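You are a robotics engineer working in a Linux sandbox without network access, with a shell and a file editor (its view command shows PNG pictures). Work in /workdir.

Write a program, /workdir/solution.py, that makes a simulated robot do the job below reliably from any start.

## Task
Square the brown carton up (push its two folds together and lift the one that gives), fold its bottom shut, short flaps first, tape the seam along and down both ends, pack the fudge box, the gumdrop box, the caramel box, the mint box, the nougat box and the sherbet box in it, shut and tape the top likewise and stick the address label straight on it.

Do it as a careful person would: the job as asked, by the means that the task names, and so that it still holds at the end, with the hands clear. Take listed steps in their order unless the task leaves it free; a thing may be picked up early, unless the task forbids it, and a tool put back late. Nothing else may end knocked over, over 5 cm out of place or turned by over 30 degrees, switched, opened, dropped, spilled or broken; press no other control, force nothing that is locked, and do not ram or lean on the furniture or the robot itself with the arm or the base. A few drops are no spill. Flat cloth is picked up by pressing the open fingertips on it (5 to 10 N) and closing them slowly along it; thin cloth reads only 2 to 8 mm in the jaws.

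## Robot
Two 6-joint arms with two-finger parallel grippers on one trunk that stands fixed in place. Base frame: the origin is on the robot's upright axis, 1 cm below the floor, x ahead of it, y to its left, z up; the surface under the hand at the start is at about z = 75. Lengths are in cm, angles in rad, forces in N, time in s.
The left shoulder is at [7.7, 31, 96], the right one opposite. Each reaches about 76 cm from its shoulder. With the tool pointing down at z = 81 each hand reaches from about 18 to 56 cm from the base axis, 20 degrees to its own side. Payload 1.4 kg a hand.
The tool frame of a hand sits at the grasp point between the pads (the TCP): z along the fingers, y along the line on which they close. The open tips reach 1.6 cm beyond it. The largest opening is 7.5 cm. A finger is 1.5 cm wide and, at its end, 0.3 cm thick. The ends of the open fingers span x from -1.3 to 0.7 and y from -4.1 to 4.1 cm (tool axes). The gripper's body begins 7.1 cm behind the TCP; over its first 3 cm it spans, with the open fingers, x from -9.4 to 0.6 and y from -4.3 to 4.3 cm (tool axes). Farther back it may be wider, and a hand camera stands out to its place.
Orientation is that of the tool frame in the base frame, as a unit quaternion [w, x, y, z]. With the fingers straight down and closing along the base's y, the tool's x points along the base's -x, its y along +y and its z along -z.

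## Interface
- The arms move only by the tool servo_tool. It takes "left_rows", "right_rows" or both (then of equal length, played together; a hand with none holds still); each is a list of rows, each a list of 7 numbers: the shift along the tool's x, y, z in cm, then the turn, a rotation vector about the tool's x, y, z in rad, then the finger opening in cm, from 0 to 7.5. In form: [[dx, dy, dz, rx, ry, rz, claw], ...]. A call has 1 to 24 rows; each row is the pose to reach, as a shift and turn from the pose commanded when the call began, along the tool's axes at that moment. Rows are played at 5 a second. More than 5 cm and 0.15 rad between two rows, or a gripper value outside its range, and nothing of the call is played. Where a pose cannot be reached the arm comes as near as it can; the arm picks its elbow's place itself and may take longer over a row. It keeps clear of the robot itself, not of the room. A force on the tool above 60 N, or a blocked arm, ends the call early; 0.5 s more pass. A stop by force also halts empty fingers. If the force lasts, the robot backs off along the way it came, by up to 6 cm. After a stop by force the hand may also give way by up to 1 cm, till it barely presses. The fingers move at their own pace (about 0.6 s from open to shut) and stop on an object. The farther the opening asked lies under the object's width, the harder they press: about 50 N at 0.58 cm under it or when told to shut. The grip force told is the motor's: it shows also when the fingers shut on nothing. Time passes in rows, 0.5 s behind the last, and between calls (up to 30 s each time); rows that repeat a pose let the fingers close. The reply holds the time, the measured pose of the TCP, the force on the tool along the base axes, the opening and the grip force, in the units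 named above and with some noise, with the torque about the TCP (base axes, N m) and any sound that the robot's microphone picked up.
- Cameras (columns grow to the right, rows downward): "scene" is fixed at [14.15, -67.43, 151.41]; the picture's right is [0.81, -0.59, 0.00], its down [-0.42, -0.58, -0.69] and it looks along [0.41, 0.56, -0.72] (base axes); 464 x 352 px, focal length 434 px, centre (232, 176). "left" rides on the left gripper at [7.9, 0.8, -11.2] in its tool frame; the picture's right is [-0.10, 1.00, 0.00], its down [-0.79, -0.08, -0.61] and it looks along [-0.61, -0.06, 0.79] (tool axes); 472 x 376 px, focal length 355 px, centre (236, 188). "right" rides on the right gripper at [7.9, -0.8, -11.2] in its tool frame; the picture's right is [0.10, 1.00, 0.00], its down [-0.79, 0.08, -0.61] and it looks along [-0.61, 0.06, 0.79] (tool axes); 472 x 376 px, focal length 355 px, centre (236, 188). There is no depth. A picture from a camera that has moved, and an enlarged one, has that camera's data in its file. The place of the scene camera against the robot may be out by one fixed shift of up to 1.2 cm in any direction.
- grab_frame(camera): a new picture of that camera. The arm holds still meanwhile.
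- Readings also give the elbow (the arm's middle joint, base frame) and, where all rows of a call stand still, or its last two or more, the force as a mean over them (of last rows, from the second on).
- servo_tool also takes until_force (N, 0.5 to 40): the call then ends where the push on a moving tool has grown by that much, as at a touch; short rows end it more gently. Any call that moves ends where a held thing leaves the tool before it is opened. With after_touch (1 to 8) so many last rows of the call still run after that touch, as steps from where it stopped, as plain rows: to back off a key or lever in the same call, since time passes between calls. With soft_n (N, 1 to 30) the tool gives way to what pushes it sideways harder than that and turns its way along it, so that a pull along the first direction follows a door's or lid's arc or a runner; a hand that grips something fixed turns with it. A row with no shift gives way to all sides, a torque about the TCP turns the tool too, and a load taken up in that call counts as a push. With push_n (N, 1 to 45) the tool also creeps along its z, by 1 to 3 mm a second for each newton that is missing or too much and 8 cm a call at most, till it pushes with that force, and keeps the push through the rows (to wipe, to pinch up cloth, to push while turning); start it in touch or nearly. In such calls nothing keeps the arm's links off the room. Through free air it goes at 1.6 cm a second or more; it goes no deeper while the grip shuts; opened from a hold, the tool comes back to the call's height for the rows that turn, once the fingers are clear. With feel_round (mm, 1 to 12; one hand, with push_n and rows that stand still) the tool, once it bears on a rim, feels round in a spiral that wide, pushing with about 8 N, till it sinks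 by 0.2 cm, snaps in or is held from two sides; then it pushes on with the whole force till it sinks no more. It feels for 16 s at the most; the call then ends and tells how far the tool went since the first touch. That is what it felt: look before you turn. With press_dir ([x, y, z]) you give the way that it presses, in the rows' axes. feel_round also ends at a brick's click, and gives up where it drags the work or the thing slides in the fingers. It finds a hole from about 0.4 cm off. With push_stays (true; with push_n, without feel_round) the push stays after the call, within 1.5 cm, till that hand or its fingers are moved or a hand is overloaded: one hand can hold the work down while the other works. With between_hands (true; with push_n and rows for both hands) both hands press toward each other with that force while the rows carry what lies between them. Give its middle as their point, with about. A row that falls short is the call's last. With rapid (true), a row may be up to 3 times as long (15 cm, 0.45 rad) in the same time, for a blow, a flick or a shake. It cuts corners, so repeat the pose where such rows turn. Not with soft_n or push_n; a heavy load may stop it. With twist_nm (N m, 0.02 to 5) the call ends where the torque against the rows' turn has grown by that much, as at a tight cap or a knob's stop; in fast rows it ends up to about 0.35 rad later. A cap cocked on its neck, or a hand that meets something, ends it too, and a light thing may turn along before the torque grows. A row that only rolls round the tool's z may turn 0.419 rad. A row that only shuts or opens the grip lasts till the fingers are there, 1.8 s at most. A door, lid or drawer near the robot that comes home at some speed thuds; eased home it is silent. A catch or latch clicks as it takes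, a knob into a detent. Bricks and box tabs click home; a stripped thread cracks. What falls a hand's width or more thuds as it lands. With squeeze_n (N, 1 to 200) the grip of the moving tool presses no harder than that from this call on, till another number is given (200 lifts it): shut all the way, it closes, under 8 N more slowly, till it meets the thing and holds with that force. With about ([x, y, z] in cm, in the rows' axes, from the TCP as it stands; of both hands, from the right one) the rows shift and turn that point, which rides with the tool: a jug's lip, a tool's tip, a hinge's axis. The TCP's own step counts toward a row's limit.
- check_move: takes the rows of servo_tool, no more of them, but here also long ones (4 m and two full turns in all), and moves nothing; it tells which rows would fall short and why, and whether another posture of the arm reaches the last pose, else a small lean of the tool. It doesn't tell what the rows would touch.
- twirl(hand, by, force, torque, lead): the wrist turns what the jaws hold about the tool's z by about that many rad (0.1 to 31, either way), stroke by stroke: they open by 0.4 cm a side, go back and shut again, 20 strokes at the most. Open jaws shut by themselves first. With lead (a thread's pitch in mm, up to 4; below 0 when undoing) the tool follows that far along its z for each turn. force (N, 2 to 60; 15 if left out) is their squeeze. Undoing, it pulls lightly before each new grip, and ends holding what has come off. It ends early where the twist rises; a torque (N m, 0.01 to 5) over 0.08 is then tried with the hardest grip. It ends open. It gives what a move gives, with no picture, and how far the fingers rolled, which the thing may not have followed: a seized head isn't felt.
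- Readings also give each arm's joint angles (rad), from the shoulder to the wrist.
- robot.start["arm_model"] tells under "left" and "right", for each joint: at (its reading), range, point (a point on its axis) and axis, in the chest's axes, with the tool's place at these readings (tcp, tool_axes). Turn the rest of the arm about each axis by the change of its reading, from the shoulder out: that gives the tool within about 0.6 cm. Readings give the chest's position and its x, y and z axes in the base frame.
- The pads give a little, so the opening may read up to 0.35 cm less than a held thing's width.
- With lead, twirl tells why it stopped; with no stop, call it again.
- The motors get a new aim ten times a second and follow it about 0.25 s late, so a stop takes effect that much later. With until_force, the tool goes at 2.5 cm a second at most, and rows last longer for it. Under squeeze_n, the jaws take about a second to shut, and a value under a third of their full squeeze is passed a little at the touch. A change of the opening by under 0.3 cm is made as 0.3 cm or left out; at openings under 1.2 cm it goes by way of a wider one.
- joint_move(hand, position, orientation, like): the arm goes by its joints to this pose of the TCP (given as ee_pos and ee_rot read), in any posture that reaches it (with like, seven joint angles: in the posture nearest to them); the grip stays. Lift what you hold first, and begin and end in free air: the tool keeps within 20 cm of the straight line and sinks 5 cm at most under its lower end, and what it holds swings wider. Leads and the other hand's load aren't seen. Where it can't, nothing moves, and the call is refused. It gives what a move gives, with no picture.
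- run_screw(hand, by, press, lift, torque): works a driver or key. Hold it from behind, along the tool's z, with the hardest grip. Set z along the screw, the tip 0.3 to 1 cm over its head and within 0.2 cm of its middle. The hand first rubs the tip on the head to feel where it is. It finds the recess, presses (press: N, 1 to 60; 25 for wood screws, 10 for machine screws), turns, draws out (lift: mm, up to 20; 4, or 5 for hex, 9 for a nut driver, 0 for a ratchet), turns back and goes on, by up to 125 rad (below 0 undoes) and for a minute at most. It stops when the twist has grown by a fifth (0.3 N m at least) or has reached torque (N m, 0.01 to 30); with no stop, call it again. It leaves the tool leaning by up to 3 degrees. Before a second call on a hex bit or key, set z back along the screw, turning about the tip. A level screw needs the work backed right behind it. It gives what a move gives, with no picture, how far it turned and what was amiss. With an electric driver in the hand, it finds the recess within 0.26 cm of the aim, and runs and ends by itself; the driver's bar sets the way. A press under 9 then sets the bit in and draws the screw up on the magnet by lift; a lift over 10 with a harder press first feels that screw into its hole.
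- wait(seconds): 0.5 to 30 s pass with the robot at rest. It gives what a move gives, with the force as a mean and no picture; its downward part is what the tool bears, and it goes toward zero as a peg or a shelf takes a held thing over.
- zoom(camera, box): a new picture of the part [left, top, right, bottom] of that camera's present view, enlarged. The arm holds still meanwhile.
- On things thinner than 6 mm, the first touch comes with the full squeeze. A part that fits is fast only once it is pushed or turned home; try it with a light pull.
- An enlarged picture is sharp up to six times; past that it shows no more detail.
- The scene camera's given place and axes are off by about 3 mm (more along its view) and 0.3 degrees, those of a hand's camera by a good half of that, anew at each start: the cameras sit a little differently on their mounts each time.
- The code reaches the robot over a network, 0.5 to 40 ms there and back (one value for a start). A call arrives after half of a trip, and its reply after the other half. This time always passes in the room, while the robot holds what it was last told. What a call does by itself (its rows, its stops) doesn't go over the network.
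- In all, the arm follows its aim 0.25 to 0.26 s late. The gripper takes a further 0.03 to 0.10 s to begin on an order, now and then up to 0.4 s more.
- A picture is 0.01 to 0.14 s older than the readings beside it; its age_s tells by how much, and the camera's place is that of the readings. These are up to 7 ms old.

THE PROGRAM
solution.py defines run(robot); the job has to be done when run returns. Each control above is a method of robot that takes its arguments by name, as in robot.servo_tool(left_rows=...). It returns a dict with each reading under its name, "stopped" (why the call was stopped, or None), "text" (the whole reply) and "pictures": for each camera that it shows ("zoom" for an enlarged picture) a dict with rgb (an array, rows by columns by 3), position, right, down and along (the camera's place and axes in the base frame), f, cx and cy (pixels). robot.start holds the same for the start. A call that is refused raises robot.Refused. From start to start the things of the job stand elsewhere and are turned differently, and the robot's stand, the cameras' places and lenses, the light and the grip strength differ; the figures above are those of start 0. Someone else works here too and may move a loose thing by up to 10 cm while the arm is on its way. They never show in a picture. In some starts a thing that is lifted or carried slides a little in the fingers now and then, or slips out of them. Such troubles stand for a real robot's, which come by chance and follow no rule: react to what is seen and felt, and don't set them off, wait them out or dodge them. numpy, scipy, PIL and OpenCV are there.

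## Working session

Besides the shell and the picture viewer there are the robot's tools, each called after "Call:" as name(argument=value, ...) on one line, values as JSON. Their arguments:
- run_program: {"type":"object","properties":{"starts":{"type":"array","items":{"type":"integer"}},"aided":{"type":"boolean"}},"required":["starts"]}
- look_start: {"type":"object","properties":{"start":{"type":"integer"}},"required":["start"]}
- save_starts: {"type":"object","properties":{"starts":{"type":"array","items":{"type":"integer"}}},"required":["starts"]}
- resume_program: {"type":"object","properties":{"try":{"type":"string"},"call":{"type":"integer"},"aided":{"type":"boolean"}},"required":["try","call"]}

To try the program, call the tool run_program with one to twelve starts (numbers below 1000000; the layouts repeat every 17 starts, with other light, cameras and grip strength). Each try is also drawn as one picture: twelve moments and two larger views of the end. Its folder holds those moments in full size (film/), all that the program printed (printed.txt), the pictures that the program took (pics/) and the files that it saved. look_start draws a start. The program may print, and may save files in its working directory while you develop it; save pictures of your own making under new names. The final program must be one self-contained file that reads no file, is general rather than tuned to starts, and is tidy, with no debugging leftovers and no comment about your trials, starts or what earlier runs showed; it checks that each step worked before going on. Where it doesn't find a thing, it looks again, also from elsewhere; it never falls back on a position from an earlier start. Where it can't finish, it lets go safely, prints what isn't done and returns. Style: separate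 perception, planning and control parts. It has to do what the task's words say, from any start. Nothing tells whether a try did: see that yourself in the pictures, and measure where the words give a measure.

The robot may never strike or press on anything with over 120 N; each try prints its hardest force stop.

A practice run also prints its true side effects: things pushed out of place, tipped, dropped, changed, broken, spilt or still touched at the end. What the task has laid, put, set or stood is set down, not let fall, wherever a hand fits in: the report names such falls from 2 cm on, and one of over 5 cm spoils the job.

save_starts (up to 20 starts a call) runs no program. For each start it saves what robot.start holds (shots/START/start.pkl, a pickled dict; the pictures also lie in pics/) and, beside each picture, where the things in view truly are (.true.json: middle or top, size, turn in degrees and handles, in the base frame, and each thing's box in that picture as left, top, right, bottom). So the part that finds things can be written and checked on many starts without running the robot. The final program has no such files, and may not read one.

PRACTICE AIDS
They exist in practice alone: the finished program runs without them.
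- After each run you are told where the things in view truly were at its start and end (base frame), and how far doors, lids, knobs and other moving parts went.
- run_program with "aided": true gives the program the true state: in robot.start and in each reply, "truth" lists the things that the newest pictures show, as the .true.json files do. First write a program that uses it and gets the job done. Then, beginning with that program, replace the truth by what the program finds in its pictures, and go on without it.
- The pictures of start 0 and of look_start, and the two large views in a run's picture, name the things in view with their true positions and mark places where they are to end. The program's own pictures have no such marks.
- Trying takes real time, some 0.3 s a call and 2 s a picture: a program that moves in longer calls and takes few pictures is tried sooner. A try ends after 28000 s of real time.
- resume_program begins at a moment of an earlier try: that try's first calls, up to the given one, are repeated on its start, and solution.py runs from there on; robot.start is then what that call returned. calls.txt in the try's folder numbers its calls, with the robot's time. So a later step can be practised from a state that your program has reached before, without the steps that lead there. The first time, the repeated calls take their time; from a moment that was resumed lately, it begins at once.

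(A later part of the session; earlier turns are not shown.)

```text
truly, at the start (base frame, cm): brown carton middle [28.9, -15.3, 74.8], turned -89.0 degrees; fudge box middle [22.8, 5.4, 76.4], turned -159.0 degrees; brown carton inside top [24.5, -15.4, 83.5], turned -89.0 degrees; gumdrop box middle [23.9, 26.9, 76.1], turned 160.0 degrees; caramel box middle [33.2, 12.0, 76.3], turned 81.0 degrees; mint box middle [51.0, -12.5, 75.8], turned 180.0 degrees; nougat box middle [58.4, 13.0, 76.1], turned 2.0 degrees; sherbet box middle [39.7, 26.7, 76.2], turned 22.0 degrees; address label middle [49.4, -45.4, 82.2], turned -94.0 degrees; brown carton left wall middle [28.9, -11.8, 75.5], turned to 2.0 degrees (shut 90.0, open 0.0); brown carton left top flap middle [37.9, -11.7, 75.5], turned to 0.0 degrees (shut 90.0, open 0.0); brown carton left bottom flap middle [19.9, -12.0, 75.5], turned to 0.0 degrees (shut 90.0, open 0.0); brown carton front top flap middle [38.3, -15.2, 74.8], turned to 0.0 degrees (shut 90.0, open 0.0); brown carton front bottom flap middle [19.6, -15.5, 74.8], turned to 0.0 degrees (shut 90.0, open 0.0); brown carton back wall middle [29.2, -32.3, 75.8], turned to 178.0 degrees (shut 90.0, open 0.0); brown carton back top flap middle [38.6, -32.2, 75.8], turned to 0.0 degrees (shut 90.0, open 0.0)
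truly, at the end (base frame, cm): brown carton middle [35.0, 6.6, 88.3], turned -68.0 degrees; brown carton inside top [43.0, 9.8, 92.7], turned -68.0 degrees; gumdrop box middle [23.9, 26.9, 76.1], turned 160.0 degrees; caramel box middle [51.5, 38.0, 76.3], turned 100.0 degrees; mint box middle [60.7, 30.5, 75.8], turned -89.0 degrees; address label middle [49.4, -45.4, 82.2], turned -94.0 degrees; brown carton right bottom flap middle [45.8, 2.7, 92.8], turned to 92.6 degrees (shut 90.0, open 0.0); brown carton right wall middle [47.5, -1.3, 88.3], turned to 91.4 degrees (shut 90.0, open 0.0); brown carton left bottom flap middle [40.1, 17.4, 92.7], turned to 93.5 degrees (shut 90.0, open 0.0); brown carton left wall middle [38.5, 21.3, 88.3], turned to 91.4 degrees (shut 90.0, open 0.0); brown carton front bottom flap middle [39.0, 8.2, 93.3], turned to 90.3 degrees (shut 90.0, open 0.0); brown carton back bottom flap middle [46.9, 11.8, 93.3], turned to 90.4 degrees (shut 90.0, open 0.0); brown carton right top flap middle [47.4, -1.3, 79.3], turned to 0.2 degrees (shut 90.0, open 0.0); brown carton back wall middle [50.9, 13.4, 88.3], turned to 88.6 degrees (shut 90.0, open 0.0); brown carton left top flap middle [38.5, 21.3, 79.3], turned to 0.3 degrees (shut 90.0, open 0.0); brown carton front top flap middle [35.0, 6.6, 78.9], turned to 0.7 degrees (shut 90.0, open 0.0)
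truly, parts that move: brown carton left wall turns from 90 (shut) to 0 (open) degrees: 2 at the start, 2 to 108.2 on the way, 91.4 at the end; brown carton left top flap turns from 90 (shut) to 0 (open) degrees: 0 at the start, 0 to 0.3 on the way, 0.3 at the end; brown carton left bottom flap turns from 90 (shut) to 0 (open) degrees: 0 at the start, -0.5 to 156.6 on the way, 93.5 at the end; brown carton front top flap turns from 90 (shut) to 0 (open) degrees: 0 at the start, -1.1 to 0.9 on the way, 0.7 at the end; brown carton front bottom flap turns from 90 (shut) to 0 (open) degrees: 0 at the start, -3.2 to 90.4 on the way, 90.3 at the end; brown carton back wall turns from 90 (shut) to 0 (open) degrees: 178 at the start, 45 to 178 on the way, 88.6 at the end; brown carton back top flap turns from 90 (shut) to 0 (open) degrees: 0 at the start, 0 to 1.6 on the way, -0 at the end; brown carton right bottom flap turns from 90 (shut) to 0 (open) degrees: -0 at the start, -0.4 to 154.2 on the way, 92.6 at the end
399 Trying again: a goal is out of the left arm's reach
458 Trying again: a goal is out of the left arm's reach
518 Trying again: there is no way to put a fingertip there
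FAILED tape the bottom 533 NoWay('there is no way to put a fingertip there') best_of:1082 < plan_touch:1192 < tape_second_half:2577 < g:2796 < lay_strip:2597

start 8: the program ran to its end; ended at 722 s after 396 calls; force stops 0; side effects: none; picture: runs/077_start8/film.png
truly, at the start (base frame, cm): brown carton middle [37.6, -18.5, 75.0], turned -105.0 degrees; fudge box middle [23.4, 3.3, 76.7], turned 134.0 degrees; brown carton inside top [33.3, -17.4, 83.7], turned -105.0 degrees; gumdrop box middle [29.7, 22.9, 76.4], turned -74.0 degrees; caramel box middle [46.5, 6.9, 76.6], turned 166.0 degrees; mint box middle [59.2, -0.8, 76.0], turned 99.0 degrees; nougat box middle [60.5, -10.2, 76.4], turned -6.0 degrees; sherbet box middle [32.9, 12.5, 76.5], turned 89.0 degrees; address label middle [58.2, -50.6, 82.4], turned -132.0 degrees; brown carton back bottom flap middle [24.1, -32.5, 76.0], turned to 0.0 degrees (shut 90.0, open 0.0); brown carton back wall middle [33.1, -34.9, 76.0], turned to 178.0 degrees (shut 90.0, open 0.0); brown carton front bottom flap middle [28.5, -16.1, 75.0], turned to 0.0 degrees (shut 90.0, open 0.0); brown carton left bottom flap middle [29.8, -12.8, 75.7], turned to 0.0 degrees (shut 90.0, open 0.0); brown carton left wall middle [38.5, -15.1, 75.7], turned to 2.0 degrees (shut 90.0, open 0.0); brown carton right bottom flap middle [23.5, -36.0, 75.3], turned to -0.0 degrees (shut 90.0, open 0.0); brown carton right wall middle [32.2, -38.3, 75.3], turned to 2.0 degrees (shut 90.0, open 0.0)
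truly, at the end (base frame, cm): brown carton middle [25.7, -27.3, 88.5], turned -44.0 degrees; fudge box middle [49.6, 34.4, 76.7], turned -80.0 degrees; brown carton inside top [31.7, -21.0, 92.9], turned -44.0 degrees; gumdrop box middle [38.4, 34.3, 76.4], turned -82.0 degrees; caramel box middle [56.2, 23.8, 76.6], turned -97.0 degrees; mint box middle [60.2, 33.0, 76.0], turned 101.0 degrees; address label middle [58.2, -50.6, 82.4], turned -132.0 degrees; brown carton left bottom flap middle [26.2, -15.9, 93.4], turned to 86.4 degrees (shut 90.0, open 0.0); brown carton left wall middle [23.2, -12.8, 88.5], turned to 87.7 degrees (shut 90.0, open 0.0); brown carton back bottom flap middle [37.0, -16.5, 97.5], turned to 25.0 degrees (shut 90.0, open 0.0); brown carton back wall middle [38.2, -15.2, 88.5], turned to 92.3 degrees (shut 90.0, open 0.0); brown carton front bottom flap middle [25.6, -27.3, 97.9], turned to -1.3 degrees (shut 90.0, open 0.0); brown carton left top flap middle [23.3, -12.8, 79.5], turned to 1.2 degrees (shut 90.0, open 0.0); brown carton right bottom flap middle [37.7, -26.6, 93.1], turned to 90.9 degrees (shut 90.0, open 0.0); brown carton back top flap middle [38.2, -15.2, 79.1], turned to 0.0 degrees (shut 90.0, open 0.0); brown carton front top flap middle [25.7, -27.2, 79.1], turned to 0.3 degrees (shut 90.0, open 0.0)
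truly, parts that move: brown carton back bottom flap turns from 90 (shut) to 0 (open) degrees: 0 at the start, -22.8 to 48.2 on the way, 25 at the end; brown carton back wall turns from 90 (shut) to 0 (open) degrees: 178 at the start, 45 to 178 on the way, 92.3 at the end; brown carton front bottom flap turns from 90 (shut) to 0 (open) degrees: 0 at the start, -3.4 to 2.7 on the way, -1.3 at the end; brown carton left bottom flap turns from 90 (shut) to 0 (open) degrees: 0 at the start, -0.3 to 151.1 on the way, 86.4 at the end; brown carton left wall turns from 90 (shut) to 0 (open) degrees: 2 at the start, 2 to 120.4 on the way, 87.7 at the end; brown carton right bottom flap turns from 90 (shut) to 0 (open) degrees: -0 at the start, -0 to 160.5 on the way, 90.9 at the end; brown carton right wall turns from 90 (shut) to 0 (open) degrees: 2 at the start, 2 to 135 on the way, 87.7 at the end; brown carton left top flap turns from 90 (shut) to 0 (open) degrees: 0 at the start, 0 to 1.3 on the way, 1.2 at the end
348 Trying again: a move was cut short (stopped in row 11 (left hand): the held thing left the tool; the commanded pose is now the measured one)
367 Trying again: a move was cut short (stopped in row 11 (left hand): the held thing left the tool; the commanded pose is now the measured one)
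386 Trying again: a move was cut short (stopped in row 11 (left hand): the held thing left the tool; the commanded pose is now the measured one)
FAILED fold the long bottom flaps 395 Trouble('a move was cut short (stopped in row 11 (left hand): the held thing left the tool; the commanded pose is now the measured one)') play:1673 < move:1653 < _move:2806 < press_flap:2514 < <lambda>:2520

start 9: the program ran to its end; ended at 207 s after 161 calls; force stops 0; side effects: none; picture: runs/077_start9/film.png
truly, at the start (base frame, cm): brown carton middle [47.4, -7.9, 73.6], turned -95.0 degrees; fudge box middle [37.1, 10.5, 75.2], turned 0.0 degrees; brown carton inside top [43.0, -7.5, 82.3], turned -95.0 degrees; gumdrop box middle [39.6, 21.1, 74.9], turned -3.0 degrees; caramel box middle [49.8, 20.9, 75.1], turned 105.0 degrees; mint box middle [71.9, 11.1, 74.6], turned -58.0 degrees; nougat box middle [51.1, 11.0, 74.9], turned 88.0 degrees; sherbet box middle [52.2, 33.8, 75.0], turned -160.0 degrees; address label middle [70.2, -36.0, 81.0], turned -91.0 degrees; brown carton back bottom flap middle [36.6, -24.0, 74.6], turned to 0.0 degrees (shut 90.0, open 0.0); brown carton front bottom flap middle [38.1, -7.1, 73.6], turned to 0.0 degrees (shut 90.0, open 0.0); brown carton left bottom flap middle [38.8, -3.6, 74.3], turned to 0.0 degrees (shut 90.0, open 0.0); brown carton right bottom flap middle [36.7, -27.5, 73.9], turned to -0.0 degrees (shut 90.0, open 0.0); brown carton back wall middle [46.0, -24.8, 74.6], turned to 178.0 degrees (shut 90.0, open 0.0); brown carton left wall middle [47.7, -4.4, 74.3], turned to 2.0 degrees (shut 90.0, open 0.0); brown carton right wall middle [45.7, -28.3, 73.9], turned to 2.0 degrees (shut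 90.0, open 0.0)
truly, at the end (base frame, cm): brown carton middle [47.4, -7.9, 73.6], turned -95.0 degrees; fudge box middle [37.1, 10.5, 75.2], turned 0.0 degrees; brown carton inside top [43.0, -7.5, 82.3], turned -95.0 degrees; gumdrop box middle [39.6, 21.1, 74.9], turned -3.0 degrees; caramel box middle [49.8, 20.9, 75.1], turned 105.0 degrees; mint box middle [71.9, 11.1, 74.6], turned -58.0 degrees; nougat box middle [51.1, 11.0, 74.9], turned 88.0 degrees; sherbet box middle [52.2, 33.8, 75.0], turned -160.0 degrees; address label middle [70.2, -36.0, 81.0], turned -91.0 degrees; brown carton right wall middle [45.7, -28.3, 73.9], turned to 2.0 degrees (shut 90.0, open 0.0); red tape gun middle [60.1, -59.9, 76.3], turned 16.0 degrees; brown carton right top flap middle [54.6, -29.1, 73.9], turned to -0.0 degrees (shut 90.0, open 0.0); brown carton back wall middle [46.0, -24.8, 74.6], turned to 178.0 degrees (shut 90.0, open 0.0); brown carton back top flap middle [55.3, -25.6, 74.6], turned to 0.0 degrees (shut 90.0, open 0.0); brown carton right bottom flap middle [36.7, -27.5, 73.9], turned to -0.0 degrees (shut 90.0, open 0.0); brown carton back bottom flap middle [36.6, -24.0, 74.6], turned to 0.0 degrees (shut 90.0, open 0.0)
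truly, parts that move: brown carton back bottom flap turns from 90 (shut) to 0 (open) degrees: 0 at the start, 0 to 0 on the way, 0 at the end; brown carton front bottom flap turns from 90 (shut) to 0 (open) degrees: 0 at the start, 0 to 0 on the way, 0 at the end; brown carton left bottom flap turns from 90 (shut) to 0 (open) degrees: 0 at the start, 0 to 0 on the way, 0 at the end; brown carton right bottom flap turns from 90 (shut) to 0 (open) degrees: -0 at the start, -0 to -0 on the way, -0 at the end; brown carton back wall turns from 90 (shut) to 0 (open) degrees: 178 at the start, 178 to 178 on the way, 178 at the end; brown carton left wall turns from 90 (shut) to 0 (open) degrees: 2 at the start, 2 to 2 on the way, 2 at the end; brown carton right wall turns from 90 (shut) to 0 (open) degrees: 2 at the start, 2 to 2 on the way, 2 at the end; brown carton left top flap turns from 90 (shut) to 0 (open) degrees: 0 at the start, 0 to 0 on the way, 0 at the end
72 Trying again: a goal is out of the right arm's reach
81 Trying again: a goal is out of the right arm's reach
90 Trying again: a goal is out of the right arm's reach
94 Trying again: a goal is out of the right arm's reach
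103 Trying again: a goal is out of the right arm's reach
112 Trying again: a goal is out of the right arm's reach
121 Trying again: a goal is out of the right arm's reach
125 Trying again: a goal is out of the right arm's reach
134 Trying again: a goal is out of the right arm's reach
143 Trying again: a goal is out of the right arm's reach
152 Trying again: a goal is out of the right arm's reach
156 Trying again: a goal is out of the right arm's reach
FAILED lay the tape gun ready 160 Trouble("a goal is out of the right arm's reach") travel:1721 < take_gun:2193 < <lambda>:2216 < <lambda>:1998 < until:1980

start 10: the program ran to its end; ended at 467 s after 299 calls; force stops 0; side effects: none; picture: runs/077_start10/film.png
truly, at the start (base frame, cm): brown carton middle [49.7, -12.1, 75.1], turned -115.0 degrees; fudge box middle [37.3, 8.0, 76.7], turned 7.0 degrees; brown carton inside top [45.6, -10.2, 83.8], turned -115.0 degrees; gumdrop box middle [36.5, 21.6, 76.4], turned 91.0 degrees; caramel box middle [63.6, 17.1, 76.6], turned -15.0 degrees; mint box middle [58.9, 7.8, 76.1], turned 107.0 degrees; nougat box middle [70.7, -17.5, 76.4], turned -102.0 degrees; sherbet box middle [52.7, 21.5, 76.5], turned -107.0 degrees; address label middle [70.2, -50.8, 82.5], turned -69.0 degrees; brown carton back bottom flap middle [33.9, -23.5, 76.1], turned to 0.0 degrees (shut 90.0, open 0.0); brown carton right bottom flap middle [32.8, -26.9, 75.4], turned to -0.0 degrees (shut 90.0, open 0.0); brown carton front bottom flap middle [41.2, -8.1, 75.1], turned to 0.0 degrees (shut 90.0, open 0.0); brown carton back wall middle [42.4, -27.5, 76.1], turned to 178.0 degrees (shut 90.0, open 0.0); brown carton left bottom flap middle [43.0, -5.1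, 75.8], turned to 0.0 degrees (shut 90.0, open 0.0); brown carton right wall middle [40.9, -30.7, 75.4], turned to 2.0 degrees (shut 90.0, open 0.0); brown carton left wall middle [51.1, -9.0, 75.8], turned to 2.0 degrees (shut 90.0, open 0.0)
truly, at the end (base frame, cm): brown carton middle [49.7, -12.1, 75.1], turned -115.0 degrees; fudge box middle [39.7, 37.5, 76.7], turned 102.0 degrees; brown carton inside top [45.6, -10.2, 83.8], turned -115.0 degrees; gumdrop box middle [51.9, 37.7, 76.4], turned 99.0 degrees; caramel box middle [60.9, 30.2, 76.6], turned -61.0 degrees; mint box middle [42.4, 27.3, 76.1], turned 86.0 degrees; nougat box middle [47.9, -3.9, 77.4], turned -130.0 degrees; sherbet box middle [52.7, 21.5, 76.5], turned -107.0 degrees; address label middle [70.2, -50.8, 82.5], turned -69.0 degrees; brown carton left bottom flap middle [43.0, -5.1, 75.8], turned to 0.3 degrees (shut 90.0, open 0.0); brown carton left wall middle [51.1, -9.0, 75.8], turned to 2.0 degrees (shut 90.0, open 0.0); brown carton front bottom flap middle [41.2, -8.1, 75.1], turned to 0.0 degrees (shut 90.0, open 0.0); brown carton left top flap middle [59.3, -12.8, 75.8], turned to 0.0 degrees (shut 90.0, open 0.0); brown carton front top flap middle [58.1, -16.1, 75.1], turned to -0.0 degrees (shut 90.0, open 0.0); brown carton back bottom flap middle [33.9, -23.5, 76.1], turned to -0.0 degrees (shut 90.0, open 0.0); brown carton back wall middle [42.4, -27.5, 76.1], turned to 178.0 degrees (shut 90.0, open 0.0)
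truly, parts that move: brown carton back bottom flap turns from 90 (shut) to 0 (open) degrees: 0 at the start, 0 to 0 on the way, -0 at the end; brown carton right bottom flap turns from 90 (shut) to 0 (open) degrees: -0 at the start, -0 to -0 on the way, -0 at the end; brown carton front bottom flap turns from 90 (shut) to 0 (open) degrees: 0 at the start, 0 to 0 on the way, 0 at the end; brown carton back wall turns from 90 (shut) to 0 (open) degrees: 178 at the start, 178 to 178 on the way, 178 at the end; brown carton left bottom flap turns from 90 (shut) to 0 (open) degrees: 0 at the start, 0 to 0.3 on the way, 0.3 at the end; brown carton right wall turns from 90 (shut) to 0 (open) degrees: 2 at the start, 2 to 2 on the way, 2 at the end; brown carton left wall turns from 90 (shut) to 0 (open) degrees: 2 at the start, 2 to 2 on the way, 2 at the end; brown carton left top flap turns from 90 (shut) to 0 (open) degrees: 0 at the start, 0 to 0 on the way, 0 at the end
143 Trying again: the caramel box is not well in the hand
163 Trying again: the caramel box is not well in the hand
182 Trying again: the caramel box is not well in the hand
FAILED make room for the carton 298 Trouble('it did not work in several tries') until:1987 < gather_boxes:2129 < run:2839

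start 11: the program ran to its end; ended at 402 s after 234 calls; force stops 0; side effects: none; picture: runs/077_start11/film.png
truly, at the start (base frame, cm): brown carton middle [30.4, -11.6, 74.4], turned -94.0 degrees; fudge box middle [28.5, 24.2, 75.8], turned 90.0 degrees; brown carton inside top [25.9, -11.3, 83.1], turned -94.0 degrees; gumdrop box middle [47.1, 22.3, 75.6], turned -13.0 degrees; caramel box middle [51.7, -19.5, 75.7], turned 85.0 degrees; mint box middle [56.7, 6.0, 75.3], turned -159.0 degrees; nougat box middle [55.8, 17.9, 75.6], turned 116.0 degrees; sherbet box middle [56.7, -3.8, 75.6], turned -142.0 degrees; address label middle [45.9, -48.3, 81.7], turned -94.0 degrees; brown carton back wall middle [29.2, -28.6, 75.4], turned to 178.0 degrees (shut 90.0, open 0.0); brown carton back top flap middle [38.6, -29.2, 75.4], turned to 0.0 degrees (shut 90.0, open 0.0); brown carton right wall middle [29.0, -32.1, 74.7], turned to 2.0 degrees (shut 90.0, open 0.0); brown carton right top flap middle [38.0, -32.7, 74.7], turned to -0.0 degrees (shut 90.0, open 0.0); brown carton front top flap middle [39.7, -12.3, 74.4], turned to 0.0 degrees (shut 90.0, open 0.0); brown carton back bottom flap middle [19.9, -27.9, 75.4], turned to 0.0 degrees (shut 90.0, open 0.0); brown carton left wall middle [30.6, -8.1, 75.1], turned to 2.0 degrees (shut 90.0, open 0.0)
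truly, at the end (base frame, cm): fudge box middle [38.1, 36.0, 75.8], turned 101.0 degrees; brown carton inside top [29.7, 11.9, 83.1], turned -78.0 degrees; caramel box middle [60.6, 37.3, 75.7], turned 145.0 degrees; mint box middle [41.8, 28.6, 75.3], turned -78.0 degrees; nougat box middle [52.9, 29.9, 75.6], turned 91.0 degrees; sherbet box middle [57.6, 19.2, 75.6], turned -101.0 degrees; address label middle [45.9, -48.3, 81.7], turned -94.0 degrees; brown carton front bottom flap middle [24.9, 10.9, 74.4], turned to 0.0 degrees (shut 90.0, open 0.0); brown carton left wall middle [33.4, 16.3, 75.1], turned to 2.0 degrees (shut 90.0, open 0.0); brown carton left bottom flap middle [24.6, 14.4, 75.1], turned to 0.0 degrees (shut 90.0, open 0.0); brown carton back wall middle [37.6, -3.8, 75.4], turned to 178.0 degrees (shut 90.0, open 0.0); brown carton back bottom flap middle [28.5, -5.7, 75.4], turned to 0.0 degrees (shut 90.0, open 0.0); brown carton front top flap middle [43.3, 14.8, 74.4], turned to 0.0 degrees (shut 90.0, open 0.0); brown carton left top flap middle [42.1, 18.1, 75.1], turned to 0.0 degrees (shut 90.0, open 0.0); brown carton right wall middle [38.4, -7.2, 74.7], turned to 2.0 degrees (shut 90.0, open 0.0); brown carton right bottom flap middle [29.6, -9.1, 74.7], turned to -0.0 degrees (shut 90.0, open 0.0)
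truly, parts that move: brown carton back wall turns from 90 (shut) to 0 (open) degrees: 178 at the start, 178 to 178 on the way, 178 at the end; brown carton back top flap turns from 90 (shut) to 0 (open) degrees: 0 at the start, 0 to 0 on the way, 0 at the end; brown carton right wall turns from 90 (shut) to 0 (open) degrees: 2 at the start, 2 to 2 on the way, 2 at the end; brown carton right top flap turns from 90 (shut) to 0 (open) degrees: -0 at the start, -0 to -0 on the way, -0 at the end; brown carton front top flap turns from 90 (shut) to 0 (open) degrees: 0 at the start, 0 to 0 on the way, 0 at the end; brown carton back bottom flap turns from 90 (shut) to 0 (open) degrees: 0 at the start, 0 to 0 on the way, 0 at the end; brown carton left wall turns from 90 (shut) to 0 (open) degrees: 2 at the start, 2 to 2 on the way, 2 at the end; brown carton right bottom flap turns from 90 (shut) to 0 (open) degrees: -0 at the start, -0 to -0 on the way, -0 at the end
FAILED square the carton up 233 Trouble('it did not work in several tries') until:1987 < shape:1992 < square_up:2336 < run:2839

start 12: the program ran to its end; ended at 454 s after 270 calls; force stops 0; side effects: mint box was let fall 3 cm into its place; picture: runs/077_start12/film.png
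truly, at the start (base frame, cm): brown carton middle [34.1, -14.7, 74.4], turned -96.0 degrees; fudge box middle [34.0, 10.4, 75.9], turned 105.0 degrees; brown carton inside top [29.7, -14.2, 83.1], turned -96.0 degrees; gumdrop box middle [49.0, 21.6, 75.6], turned -122.0 degrees; caramel box middle [59.3, -8.4, 75.8], turned -159.0 degrees; mint box middle [60.1, 9.9, 75.3], turned -52.0 degrees; nougat box middle [27.5, 20.9, 75.6], turned 156.0 degrees; sherbet box middle [51.2, 4.9, 75.7], turned 179.0 degrees; address label middle [48.0, -51.9, 81.7], turned -96.0 degrees; brown carton left wall middle [34.5, -11.2, 75.1], turned to 2.0 degrees (shut 90.0, open 0.0); brown carton back wall middle [32.2, -31.5, 75.4], turned to 178.0 degrees (shut 90.0, open 0.0); brown carton front top flap middle [43.5, -15.7, 74.4], turned to 0.0 degrees (shut 90.0, open 0.0); brown carton front bottom flap middle [24.8, -13.6, 74.4], turned to 0.0 degrees (shut 90.0, open 0.0); brown carton left top flap middle [43.5, -12.2, 75.1], turned to 0.0 degrees (shut 90.0, open 0.0); brown carton left bottom flap middle [25.6, -10.2, 75.1], turned to 0.0 degrees (shut 90.0, open 0.0); brown carton back top flap middle [41.5, -32.6, 75.4], turned to 0.0 degrees (shut 90.0, open 0.0)
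truly, at the end (base frame, cm): brown carton middle [34.1, -14.7, 74.4], turned -96.0 degrees; fudge box middle [37.1, 33.3, 75.9], turned 96.0 degrees; brown carton inside top [29.7, -14.2, 83.1], turned -96.0 degrees; gumdrop box middle [52.5, 25.5, 75.6], turned -96.0 degrees; caramel box middle [59.3, -8.4, 75.8], turned -159.0 degrees; mint box middle [59.3, 16.6, 75.3], turned -82.0 degrees; nougat box middle [47.7, 34.5, 75.6], turned -85.0 degrees; sherbet box middle [42.9, 25.7, 75.7], turned -97.0 degrees; address label middle [48.0, -51.9, 81.7], turned -96.0 degrees; brown carton left top flap middle [43.5, -12.2, 75.1], turned to 0.0 degrees (shut 90.0, open 0.0); brown carton front top flap middle [43.5, -15.7, 74.4], turned to 0.0 degrees (shut 90.0, open 0.0); brown carton left wall middle [34.5, -11.2, 75.1], turned to 2.0 degrees (shut 90.0, open 0.0); leaflet middle [76.4, -17.9, 87.5], turned -96.0 degrees; brown carton left bottom flap middle [25.6, -10.2, 75.1], turned to 0.0 degrees (shut 90.0, open 0.0)
truly, parts that move: brown carton left wall turns from 90 (shut) to 0 (open) degrees: 2 at the start, 2 to 2 on the way, 2 at the end; brown carton back wall turns from 90 (shut) to 0 (open) degrees: 178 at the start, 178 to 178 on the way, 178 at the end; brown carton front top flap turns from 90 (shut) to 0 (open) degrees: 0 at the start, 0 to 0 on the way, 0 at the end; brown carton front bottom flap turns from 90 (shut) to 0 (open) degrees: 0 at the start, 0 to 0 on the way, 0 at the end; brown carton left top flap turns from 90 (shut) to 0 (open) degrees: 0 at the start, 0 to 0 on the way, 0 at the end; brown carton left bottom flap turns from 90 (shut) to 0 (open) degrees: 0 at the start, 0 to 0 on the way, 0 at the end; brown carton back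 top flap turns from 90 (shut) to 0 (open) degrees: 0 at the start, 0 to 0 on the way, 0 at the end; brown carton back bottom flap turns from 90 (shut) to 0 (open) degrees: 0 at the start, 0 to 0 on the way, 0 at the end
99 Trying again: a move was cut short (stopped in row 5 (left hand): the held thing left the tool; the commanded pose is now the measured one)
266 Trying again: a move was cut short (stopped in row 1 (left hand): the held thing left the tool; the commanded pose is now the measured one)
FAILED make room for the carton 269 Trouble('a move was cut short (stopped in row 1 (left hand): the held thing left the tool; the commanded pose is now the measured one)') play:1673 < travel:1733 < move_box:2088 < fetch_box:2107 < <lambda>:2129

start 14: the program ran to its end; ended at 861 s after 470 calls; force stops 0; side effects: none; picture: runs/077_start14/film.png
truly, at the start (base frame, cm): fudge box middle [53.2, 22.4, 76.0], turned -127.0 degrees; brown carton inside top [44.4, -3.1, 83.3], turned -87.0 degrees; gumdrop box middle [42.6, 36.7, 75.8], turned -137.0 degrees; caramel box middle [61.4, 36.7, 76.0], turned -79.0 degrees; mint box middle [39.3, 25.2, 75.5], turned -94.0 degrees; nougat box middle [67.9, 14.8, 75.8], turned -3.0 degrees; sherbet box middle [72.3, 2.1, 75.9], turned -174.0 degrees; address label middle [68.4, -37.6, 82.0], turned -87.0 degrees; brown carton front bottom flap middle [39.4, -3.3, 74.6], turned to 0.0 degrees (shut 90.0, open 0.0); brown carton left bottom flap middle [39.7, 0.2, 75.3], turned to 0.0 degrees (shut 90.0, open 0.0); brown carton back bottom flap middle [40.2, -20.3, 75.6], turned to 0.0 degrees (shut 90.0, open 0.0); brown carton right bottom flap middle [40.8, -23.8, 74.9], turned to -0.0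 degrees (shut 90.0, open 0.0); brown carton left wall middle [48.7, 0.6, 75.3], turned to 2.0 degrees (shut 90.0, open 0.0); brown carton back wall middle [49.6, -19.9, 75.6], turned to 178.0 degrees (shut 90.0, open 0.0); brown carton right wall middle [49.7, -23.4, 74.9], turned to 2.0 degrees (shut 90.0, open 0.0); brown carton left top flap middle [57.6, 1.0, 75.3], turned to 0.0 degrees (shut 90.0, open 0.0)
truly, at the end (base frame, cm): brown carton middle [28.2, -32.2, 88.1], turned -44.0 degrees; fudge box middle [37.0, 47.3, 76.0], turned -61.0 degrees; brown carton inside top [34.3, -26.0, 92.6], turned -44.0 degrees; gumdrop box middle [42.6, 36.7, 75.8], turned -137.0 degrees; caramel box middle [61.4, 36.7, 76.0], turned -79.0 degrees; mint box middle [47.8, 48.9, 75.5], turned -64.0 degrees; nougat box middle [51.5, 28.0, 75.8], turned 88.0 degrees; sherbet box middle [57.0, 48.6, 75.9], turned 111.0 degrees; address label middle [68.4, -37.6, 82.0], turned -87.0 degrees; brown carton left bottom flap middle [28.8, -20.8, 92.4], turned to 94.6 degrees (shut 90.0, open 0.0); brown carton left wall middle [25.8, -17.7, 88.1], turned to 87.7 degrees (shut 90.0, open 0.0); brown carton back bottom flap middle [39.6, -21.5, 97.1], turned to 24.4 degrees (shut 90.0, open 0.0); brown carton front bottom flap middle [28.2, -32.3, 97.5], turned to -1.3 degrees (shut 90.0, open 0.0); brown carton back wall middle [40.8, -20.2, 88.1], turned to 92.3 degrees (shut 90.0, open 0.0); brown carton left top flap middle [25.8, -17.7, 79.1], turned to 0.2 degrees (shut 90.0, open 0.0); brown carton right bottom flap middle [40.3, -31.6, 92.6], turned to 92.8 degrees (shut 90.0, open 0.0)
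truly, parts that move: brown carton front bottom flap turns from 90 (shut) to 0 (open) degrees: 0 at the start, -2.3 to 2.8 on the way, -1.3 at the end; brown carton left bottom flap turns from 90 (shut) to 0 (open) degrees: 0 at the start, -0.5 to 157.4 on the way, 94.6 at the end; brown carton back bottom flap turns from 90 (shut) to 0 (open) degrees: 0 at the start, -18.5 to 47.1 on the way, 24.4 at the end; brown carton right bottom flap turns from 90 (shut) to 0 (open) degrees: -0 at the start, -0.1 to 154.7 on the way, 92.8 at the end; brown carton left wall turns from 90 (shut) to 0 (open) degrees: 2 at the start, 2 to 129.2 on the way, 87.7 at the end; brown carton back wall turns from 90 (shut) to 0 (open) degrees: 178 at the start, 45 to 178 on the way, 92.3 at the end; brown carton right wall turns from 90 (shut) to 0 (open) degrees: 2 at the start, 2 to 135 on the way, 87.7 at the end; brown carton left top flap turns from 90 (shut) to 0 (open) degrees: 0 at the start, 0 to 0.3 on the way, 0.2 at the end
189 Trying again: the sherbet box is not well in the hand
208 Trying again: the sherbet box is not well in the hand
422 Trying again: a move was cut short (stopped in row 9 (left hand): the held thing left the tool; the commanded pose is now the measured one)
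441 Trying again: a move was cut short (stopped in row 10 (left hand): the held thing left the tool; the commanded pose is now the measured one)
460 Trying again: a move was cut short (stopped in row 8 (left hand): the held thing left the tool; the commanded pose is now the measured one)
FAILED fold the long bottom flaps 469 Trouble('a move was cut short (stopped in row 8 (left hand): the held thing left the tool; the commanded pose is now the measured one)') play:1673 < move:1653 < _move:2806 < press_flap:2514 < <lambda>:2520

start 15: the program ran to its end; ended at 925 s after 498 calls; force stops 0; side effects: none; picture: runs/077_start15/film.png
truly, at the start (base frame, cm): brown carton middle [33.2, 3.5, 74.8], turned -82.0 degrees; fudge box middle [32.3, 29.4, 76.3], turned -21.0 degrees; brown carton inside top [28.8, 2.9, 83.4], turned -82.0 degrees; gumdrop box middle [52.6, 30.8, 76.0], turned 96.0 degrees; caramel box middle [68.1, 30.2, 76.2], turned -135.0 degrees; mint box middle [42.2, 23.6, 75.7], turned -89.0 degrees; nougat box middle [39.2, 41.5, 76.0], turned 2.0 degrees; sherbet box middle [62.8, -7.2, 76.1], turned -81.0 degrees; address label middle [59.9, -27.1, 82.1], turned -75.0 degrees; brown carton front bottom flap middle [23.9, 2.2, 74.8], turned to 0.0 degrees (shut 90.0, open 0.0); brown carton left bottom flap middle [23.8, 5.7, 75.4], turned to 0.0 degrees (shut 90.0, open 0.0); brown carton back bottom flap middle [26.3, -14.7, 75.7], turned to 0.0 degrees (shut 90.0, open 0.0); brown carton left wall middle [32.7, 7.0, 75.4], turned to 2.0 degrees (shut 90.0, open 0.0); brown carton back wall middle [35.6, -13.3, 75.7], turned to 178.0 degrees (shut 90.0, open 0.0); brown carton front top flap middle [42.5, 4.8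, 74.8], turned to 0.0 degrees (shut 90.0, open 0.0); brown carton left top flap middle [41.6, 8.2, 75.4], turned to 0.0 degrees (shut 90.0, open 0.0)
truly, at the end (base frame, cm): brown carton middle [34.1, -12.8, 88.2], turned -44.0 degrees; fudge box middle [32.3, 29.4, 76.3], turned -21.0 degrees; brown carton inside top [40.2, -6.6, 92.6], turned -44.0 degrees; gumdrop box middle [52.6, 30.8, 76.0], turned 96.0 degrees; caramel box middle [68.1, 30.2, 76.2], turned -135.0 degrees; mint box middle [42.2, 23.6, 75.7], turned -89.0 degrees; nougat box middle [39.2, 41.5, 76.0], turned 2.0 degrees; sherbet box middle [59.6, 22.6, 76.1], turned -70.0 degrees; address label middle [59.9, -27.1, 82.1], turned -75.0 degrees; brown carton right bottom flap middle [46.2, -12.2, 92.8], turned to 90.2 degrees (shut 90.0, open 0.0); brown carton front bottom flap middle [37.2, -9.7, 93.2], turned to 90.3 degrees (shut 90.0, open 0.0); brown carton right wall middle [49.2, -15.4, 88.2], turned to 87.7 degrees (shut 90.0, open 0.0); brown carton left bottom flap middle [34.7, -1.4, 92.7], turned to 91.9 degrees (shut 90.0, open 0.0); brown carton left wall middle [31.7, 1.7, 88.2], turned to 87.7 degrees (shut 90.0, open 0.0); brown carton back bottom flap middle [43.7, -3.9, 93.2], turned to 90.3 degrees (shut 90.0, open 0.0); brown carton back wall middle [46.7, -0.9, 88.1], turned to 92.3 degrees (shut 90.0, open 0.0)
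truly, parts that move: brown carton front bottom flap turns from 90 (shut) to 0 (open) degrees: 0 at the start, -10.4 to 90.3 on the way, 90.3 at the end; brown carton left bottom flap turns from 90 (shut) to 0 (open) degrees: 0 at the start, -0.2 to 153.6 on the way, 91.9 at the end; brown carton back bottom flap turns from 90 (shut) to 0 (open) degrees: 0 at the start, -20.8 to 90.3 on the way, 90.3 at the end; brown carton left wall turns from 90 (shut) to 0 (open) degrees: 2 at the start, 2 to 135 on the way, 87.7 at the end; brown carton back wall turns from 90 (shut) to 0 (open) degrees: 178 at the start, 45 to 178 on the way, 92.3 at the end; brown carton front top flap turns from 90 (shut) to 0 (open) degrees: 0 at the start, -4.1 to 0.6 on the way, -4.1 at the end; brown carton left top flap turns from 90 (shut) to 0 (open) degrees: 0 at the start, 0 to 0.4 on the way, 0.4 at the end; brown carton back top flap turns from 90 (shut) to 0 (open) degrees: 0 at the start, 0 to 0.2 on the way, 0.2 at the end
FAILED tape the bottom 497 Trouble('it did not work in several tries') until:1987 < shape:1992 < tape:2601 < run:2839

start 16: the program ran to its end; ended at 662 s after 357 calls; force stops 0; side effects: none; picture: runs/077_start16/film.png
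truly, at the start (base frame, cm): brown carton middle [40.2, -1.2, 73.9], turned -80.0 degrees; fudge box middle [34.8, 20.0, 75.5], turned -2.0 degrees; brown carton inside top [35.8, -1.9, 82.6], turned -80.0 degrees; gumdrop box middle [50.8, 34.1, 75.2], turned -110.0 degrees; caramel box middle [60.0, 11.3, 75.4], turned -106.0 degrees; mint box middle [45.3, 17.8, 74.9], turned -117.0 degrees; nougat box middle [57.4, 23.6, 75.2], turned -157.0 degrees; sherbet box middle [64.0, -6.2, 75.3], turned 159.0 degrees; address label middle [65.3, -45.4, 81.3], turned -66.0 degrees; brown carton back bottom flap middle [33.9, -19.5, 74.9], turned to 0.0 degrees (shut 90.0, open 0.0); brown carton front bottom flap middle [31.0, -2.8, 73.9], turned to 0.0 degrees (shut 90.0, open 0.0); brown carton left bottom flap middle [30.8, 0.8, 74.6], turned to 0.0 degrees (shut 90.0, open 0.0); brown carton back wall middle [43.1, -17.9, 74.9], turned to 178.0 degrees (shut 90.0, open 0.0); brown carton left wall middle [39.6, 2.3, 74.6], turned to 2.0 degrees (shut 90.0, open 0.0); brown carton back top flap middle [52.4, -16.3, 74.9], turned to 0.0 degrees (shut 90.0, open 0.0); brown carton front top flap middle [49.5, 0.4, 73.9], turned to 0.0 degrees (shut 90.0, open 0.0)
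truly, at the end (base frame, cm): brown carton middle [27.0, -27.4, 87.4], turned -40.0 degrees; fudge box middle [40.6, 42.9, 75.5], turned 111.0 degrees; brown carton inside top [32.6, -20.8, 91.9], turned -40.0 degrees; gumdrop box middle [50.8, 34.1, 75.2], turned -110.0 degrees; caramel box middle [59.4, 39.7, 75.4], turned -79.0 degrees; mint box middle [38.9, 32.7, 74.9], turned -85.0 degrees; nougat box middle [57.4, 23.6, 75.2], turned -157.0 degrees; sherbet box middle [48.1, 25.2, 75.3], turned -96.0 degrees; address label middle [65.3, -45.4, 81.3], turned -66.0 degrees; brown carton left bottom flap middle [26.7, -16.0, 91.8], turned to 93.2 degrees (shut 90.0, open 0.0); brown carton left wall middle [23.5, -13.1, 87.4], turned to 87.7 degrees (shut 90.0, open 0.0); brown carton back bottom flap middle [37.5, -15.9, 96.4], turned to 24.0 degrees (shut 90.0, open 0.0); brown carton front bottom flap middle [26.9, -27.5, 96.8], turned to -1.2 degrees (shut 90.0, open 0.0); brown carton back wall middle [38.7, -14.6, 87.4], turned to 92.3 degrees (shut 90.0, open 0.0); brown carton left top flap middle [23.5, -13.1, 78.4], turned to 0.0 degrees (shut 90.0, open 0.0); brown carton right bottom flap middle [39.0, -25.9, 91.9], turned to 91.8 degrees (shut 90.0, open 0.0)
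truly, parts that move: brown carton back bottom flap turns from 90 (shut) to 0 (open) degrees: 0 at the start, -22.5 to 46.8 on the way, 24 at the end; brown carton front bottom flap turns from 90 (shut) to 0 (open) degrees: 0 at the start, -8.2 to 3.9 on the way, -1.2 at the end; brown carton left bottom flap turns from 90 (shut) to 0 (open) degrees: 0 at the start, -0.2 to 155.6 on the way, 93.2 at the end; brown carton back wall turns from 90 (shut) to 0 (open) degrees: 178 at the start, 45 to 178 on the way, 92.3 at the end; brown carton left wall turns from 90 (shut) to 0 (open) degrees: 2 at the start, 2 to 108.7 on the way, 87.7 at the end; brown carton back top flap turns from 90 (shut) to 0 (open) degrees: 0 at the start, -0.2 to 0.4 on the way, 0.4 at the end; brown carton front top flap turns from 90 (shut) to 0 (open) degrees: 0 at the start, -1.6 to 0.5 on the way, 0 at the end; brown carton left top flap turns from 90 (shut) to 0 (open) degrees: 0 at the start, 0 to 0 on the way, 0 at the end
328 Trying again: a move was cut short (stopped in row 9 (left hand): the held thing left the tool; the commanded pose is now the measured one)
347 Trying again: a move was cut short (stopped in row 10 (left hand): the held thing left the tool; the commanded pose is now the measured one)
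FAILED fold the long bottom flaps 356 Trouble('a move was cut short (stopped in row 10 (left hand): the held thing left the tool; the commanded pose is now the measured one)') play:1673 < move:1653 < _move:2806 < press_flap:2514 < <lambda>:2520
```

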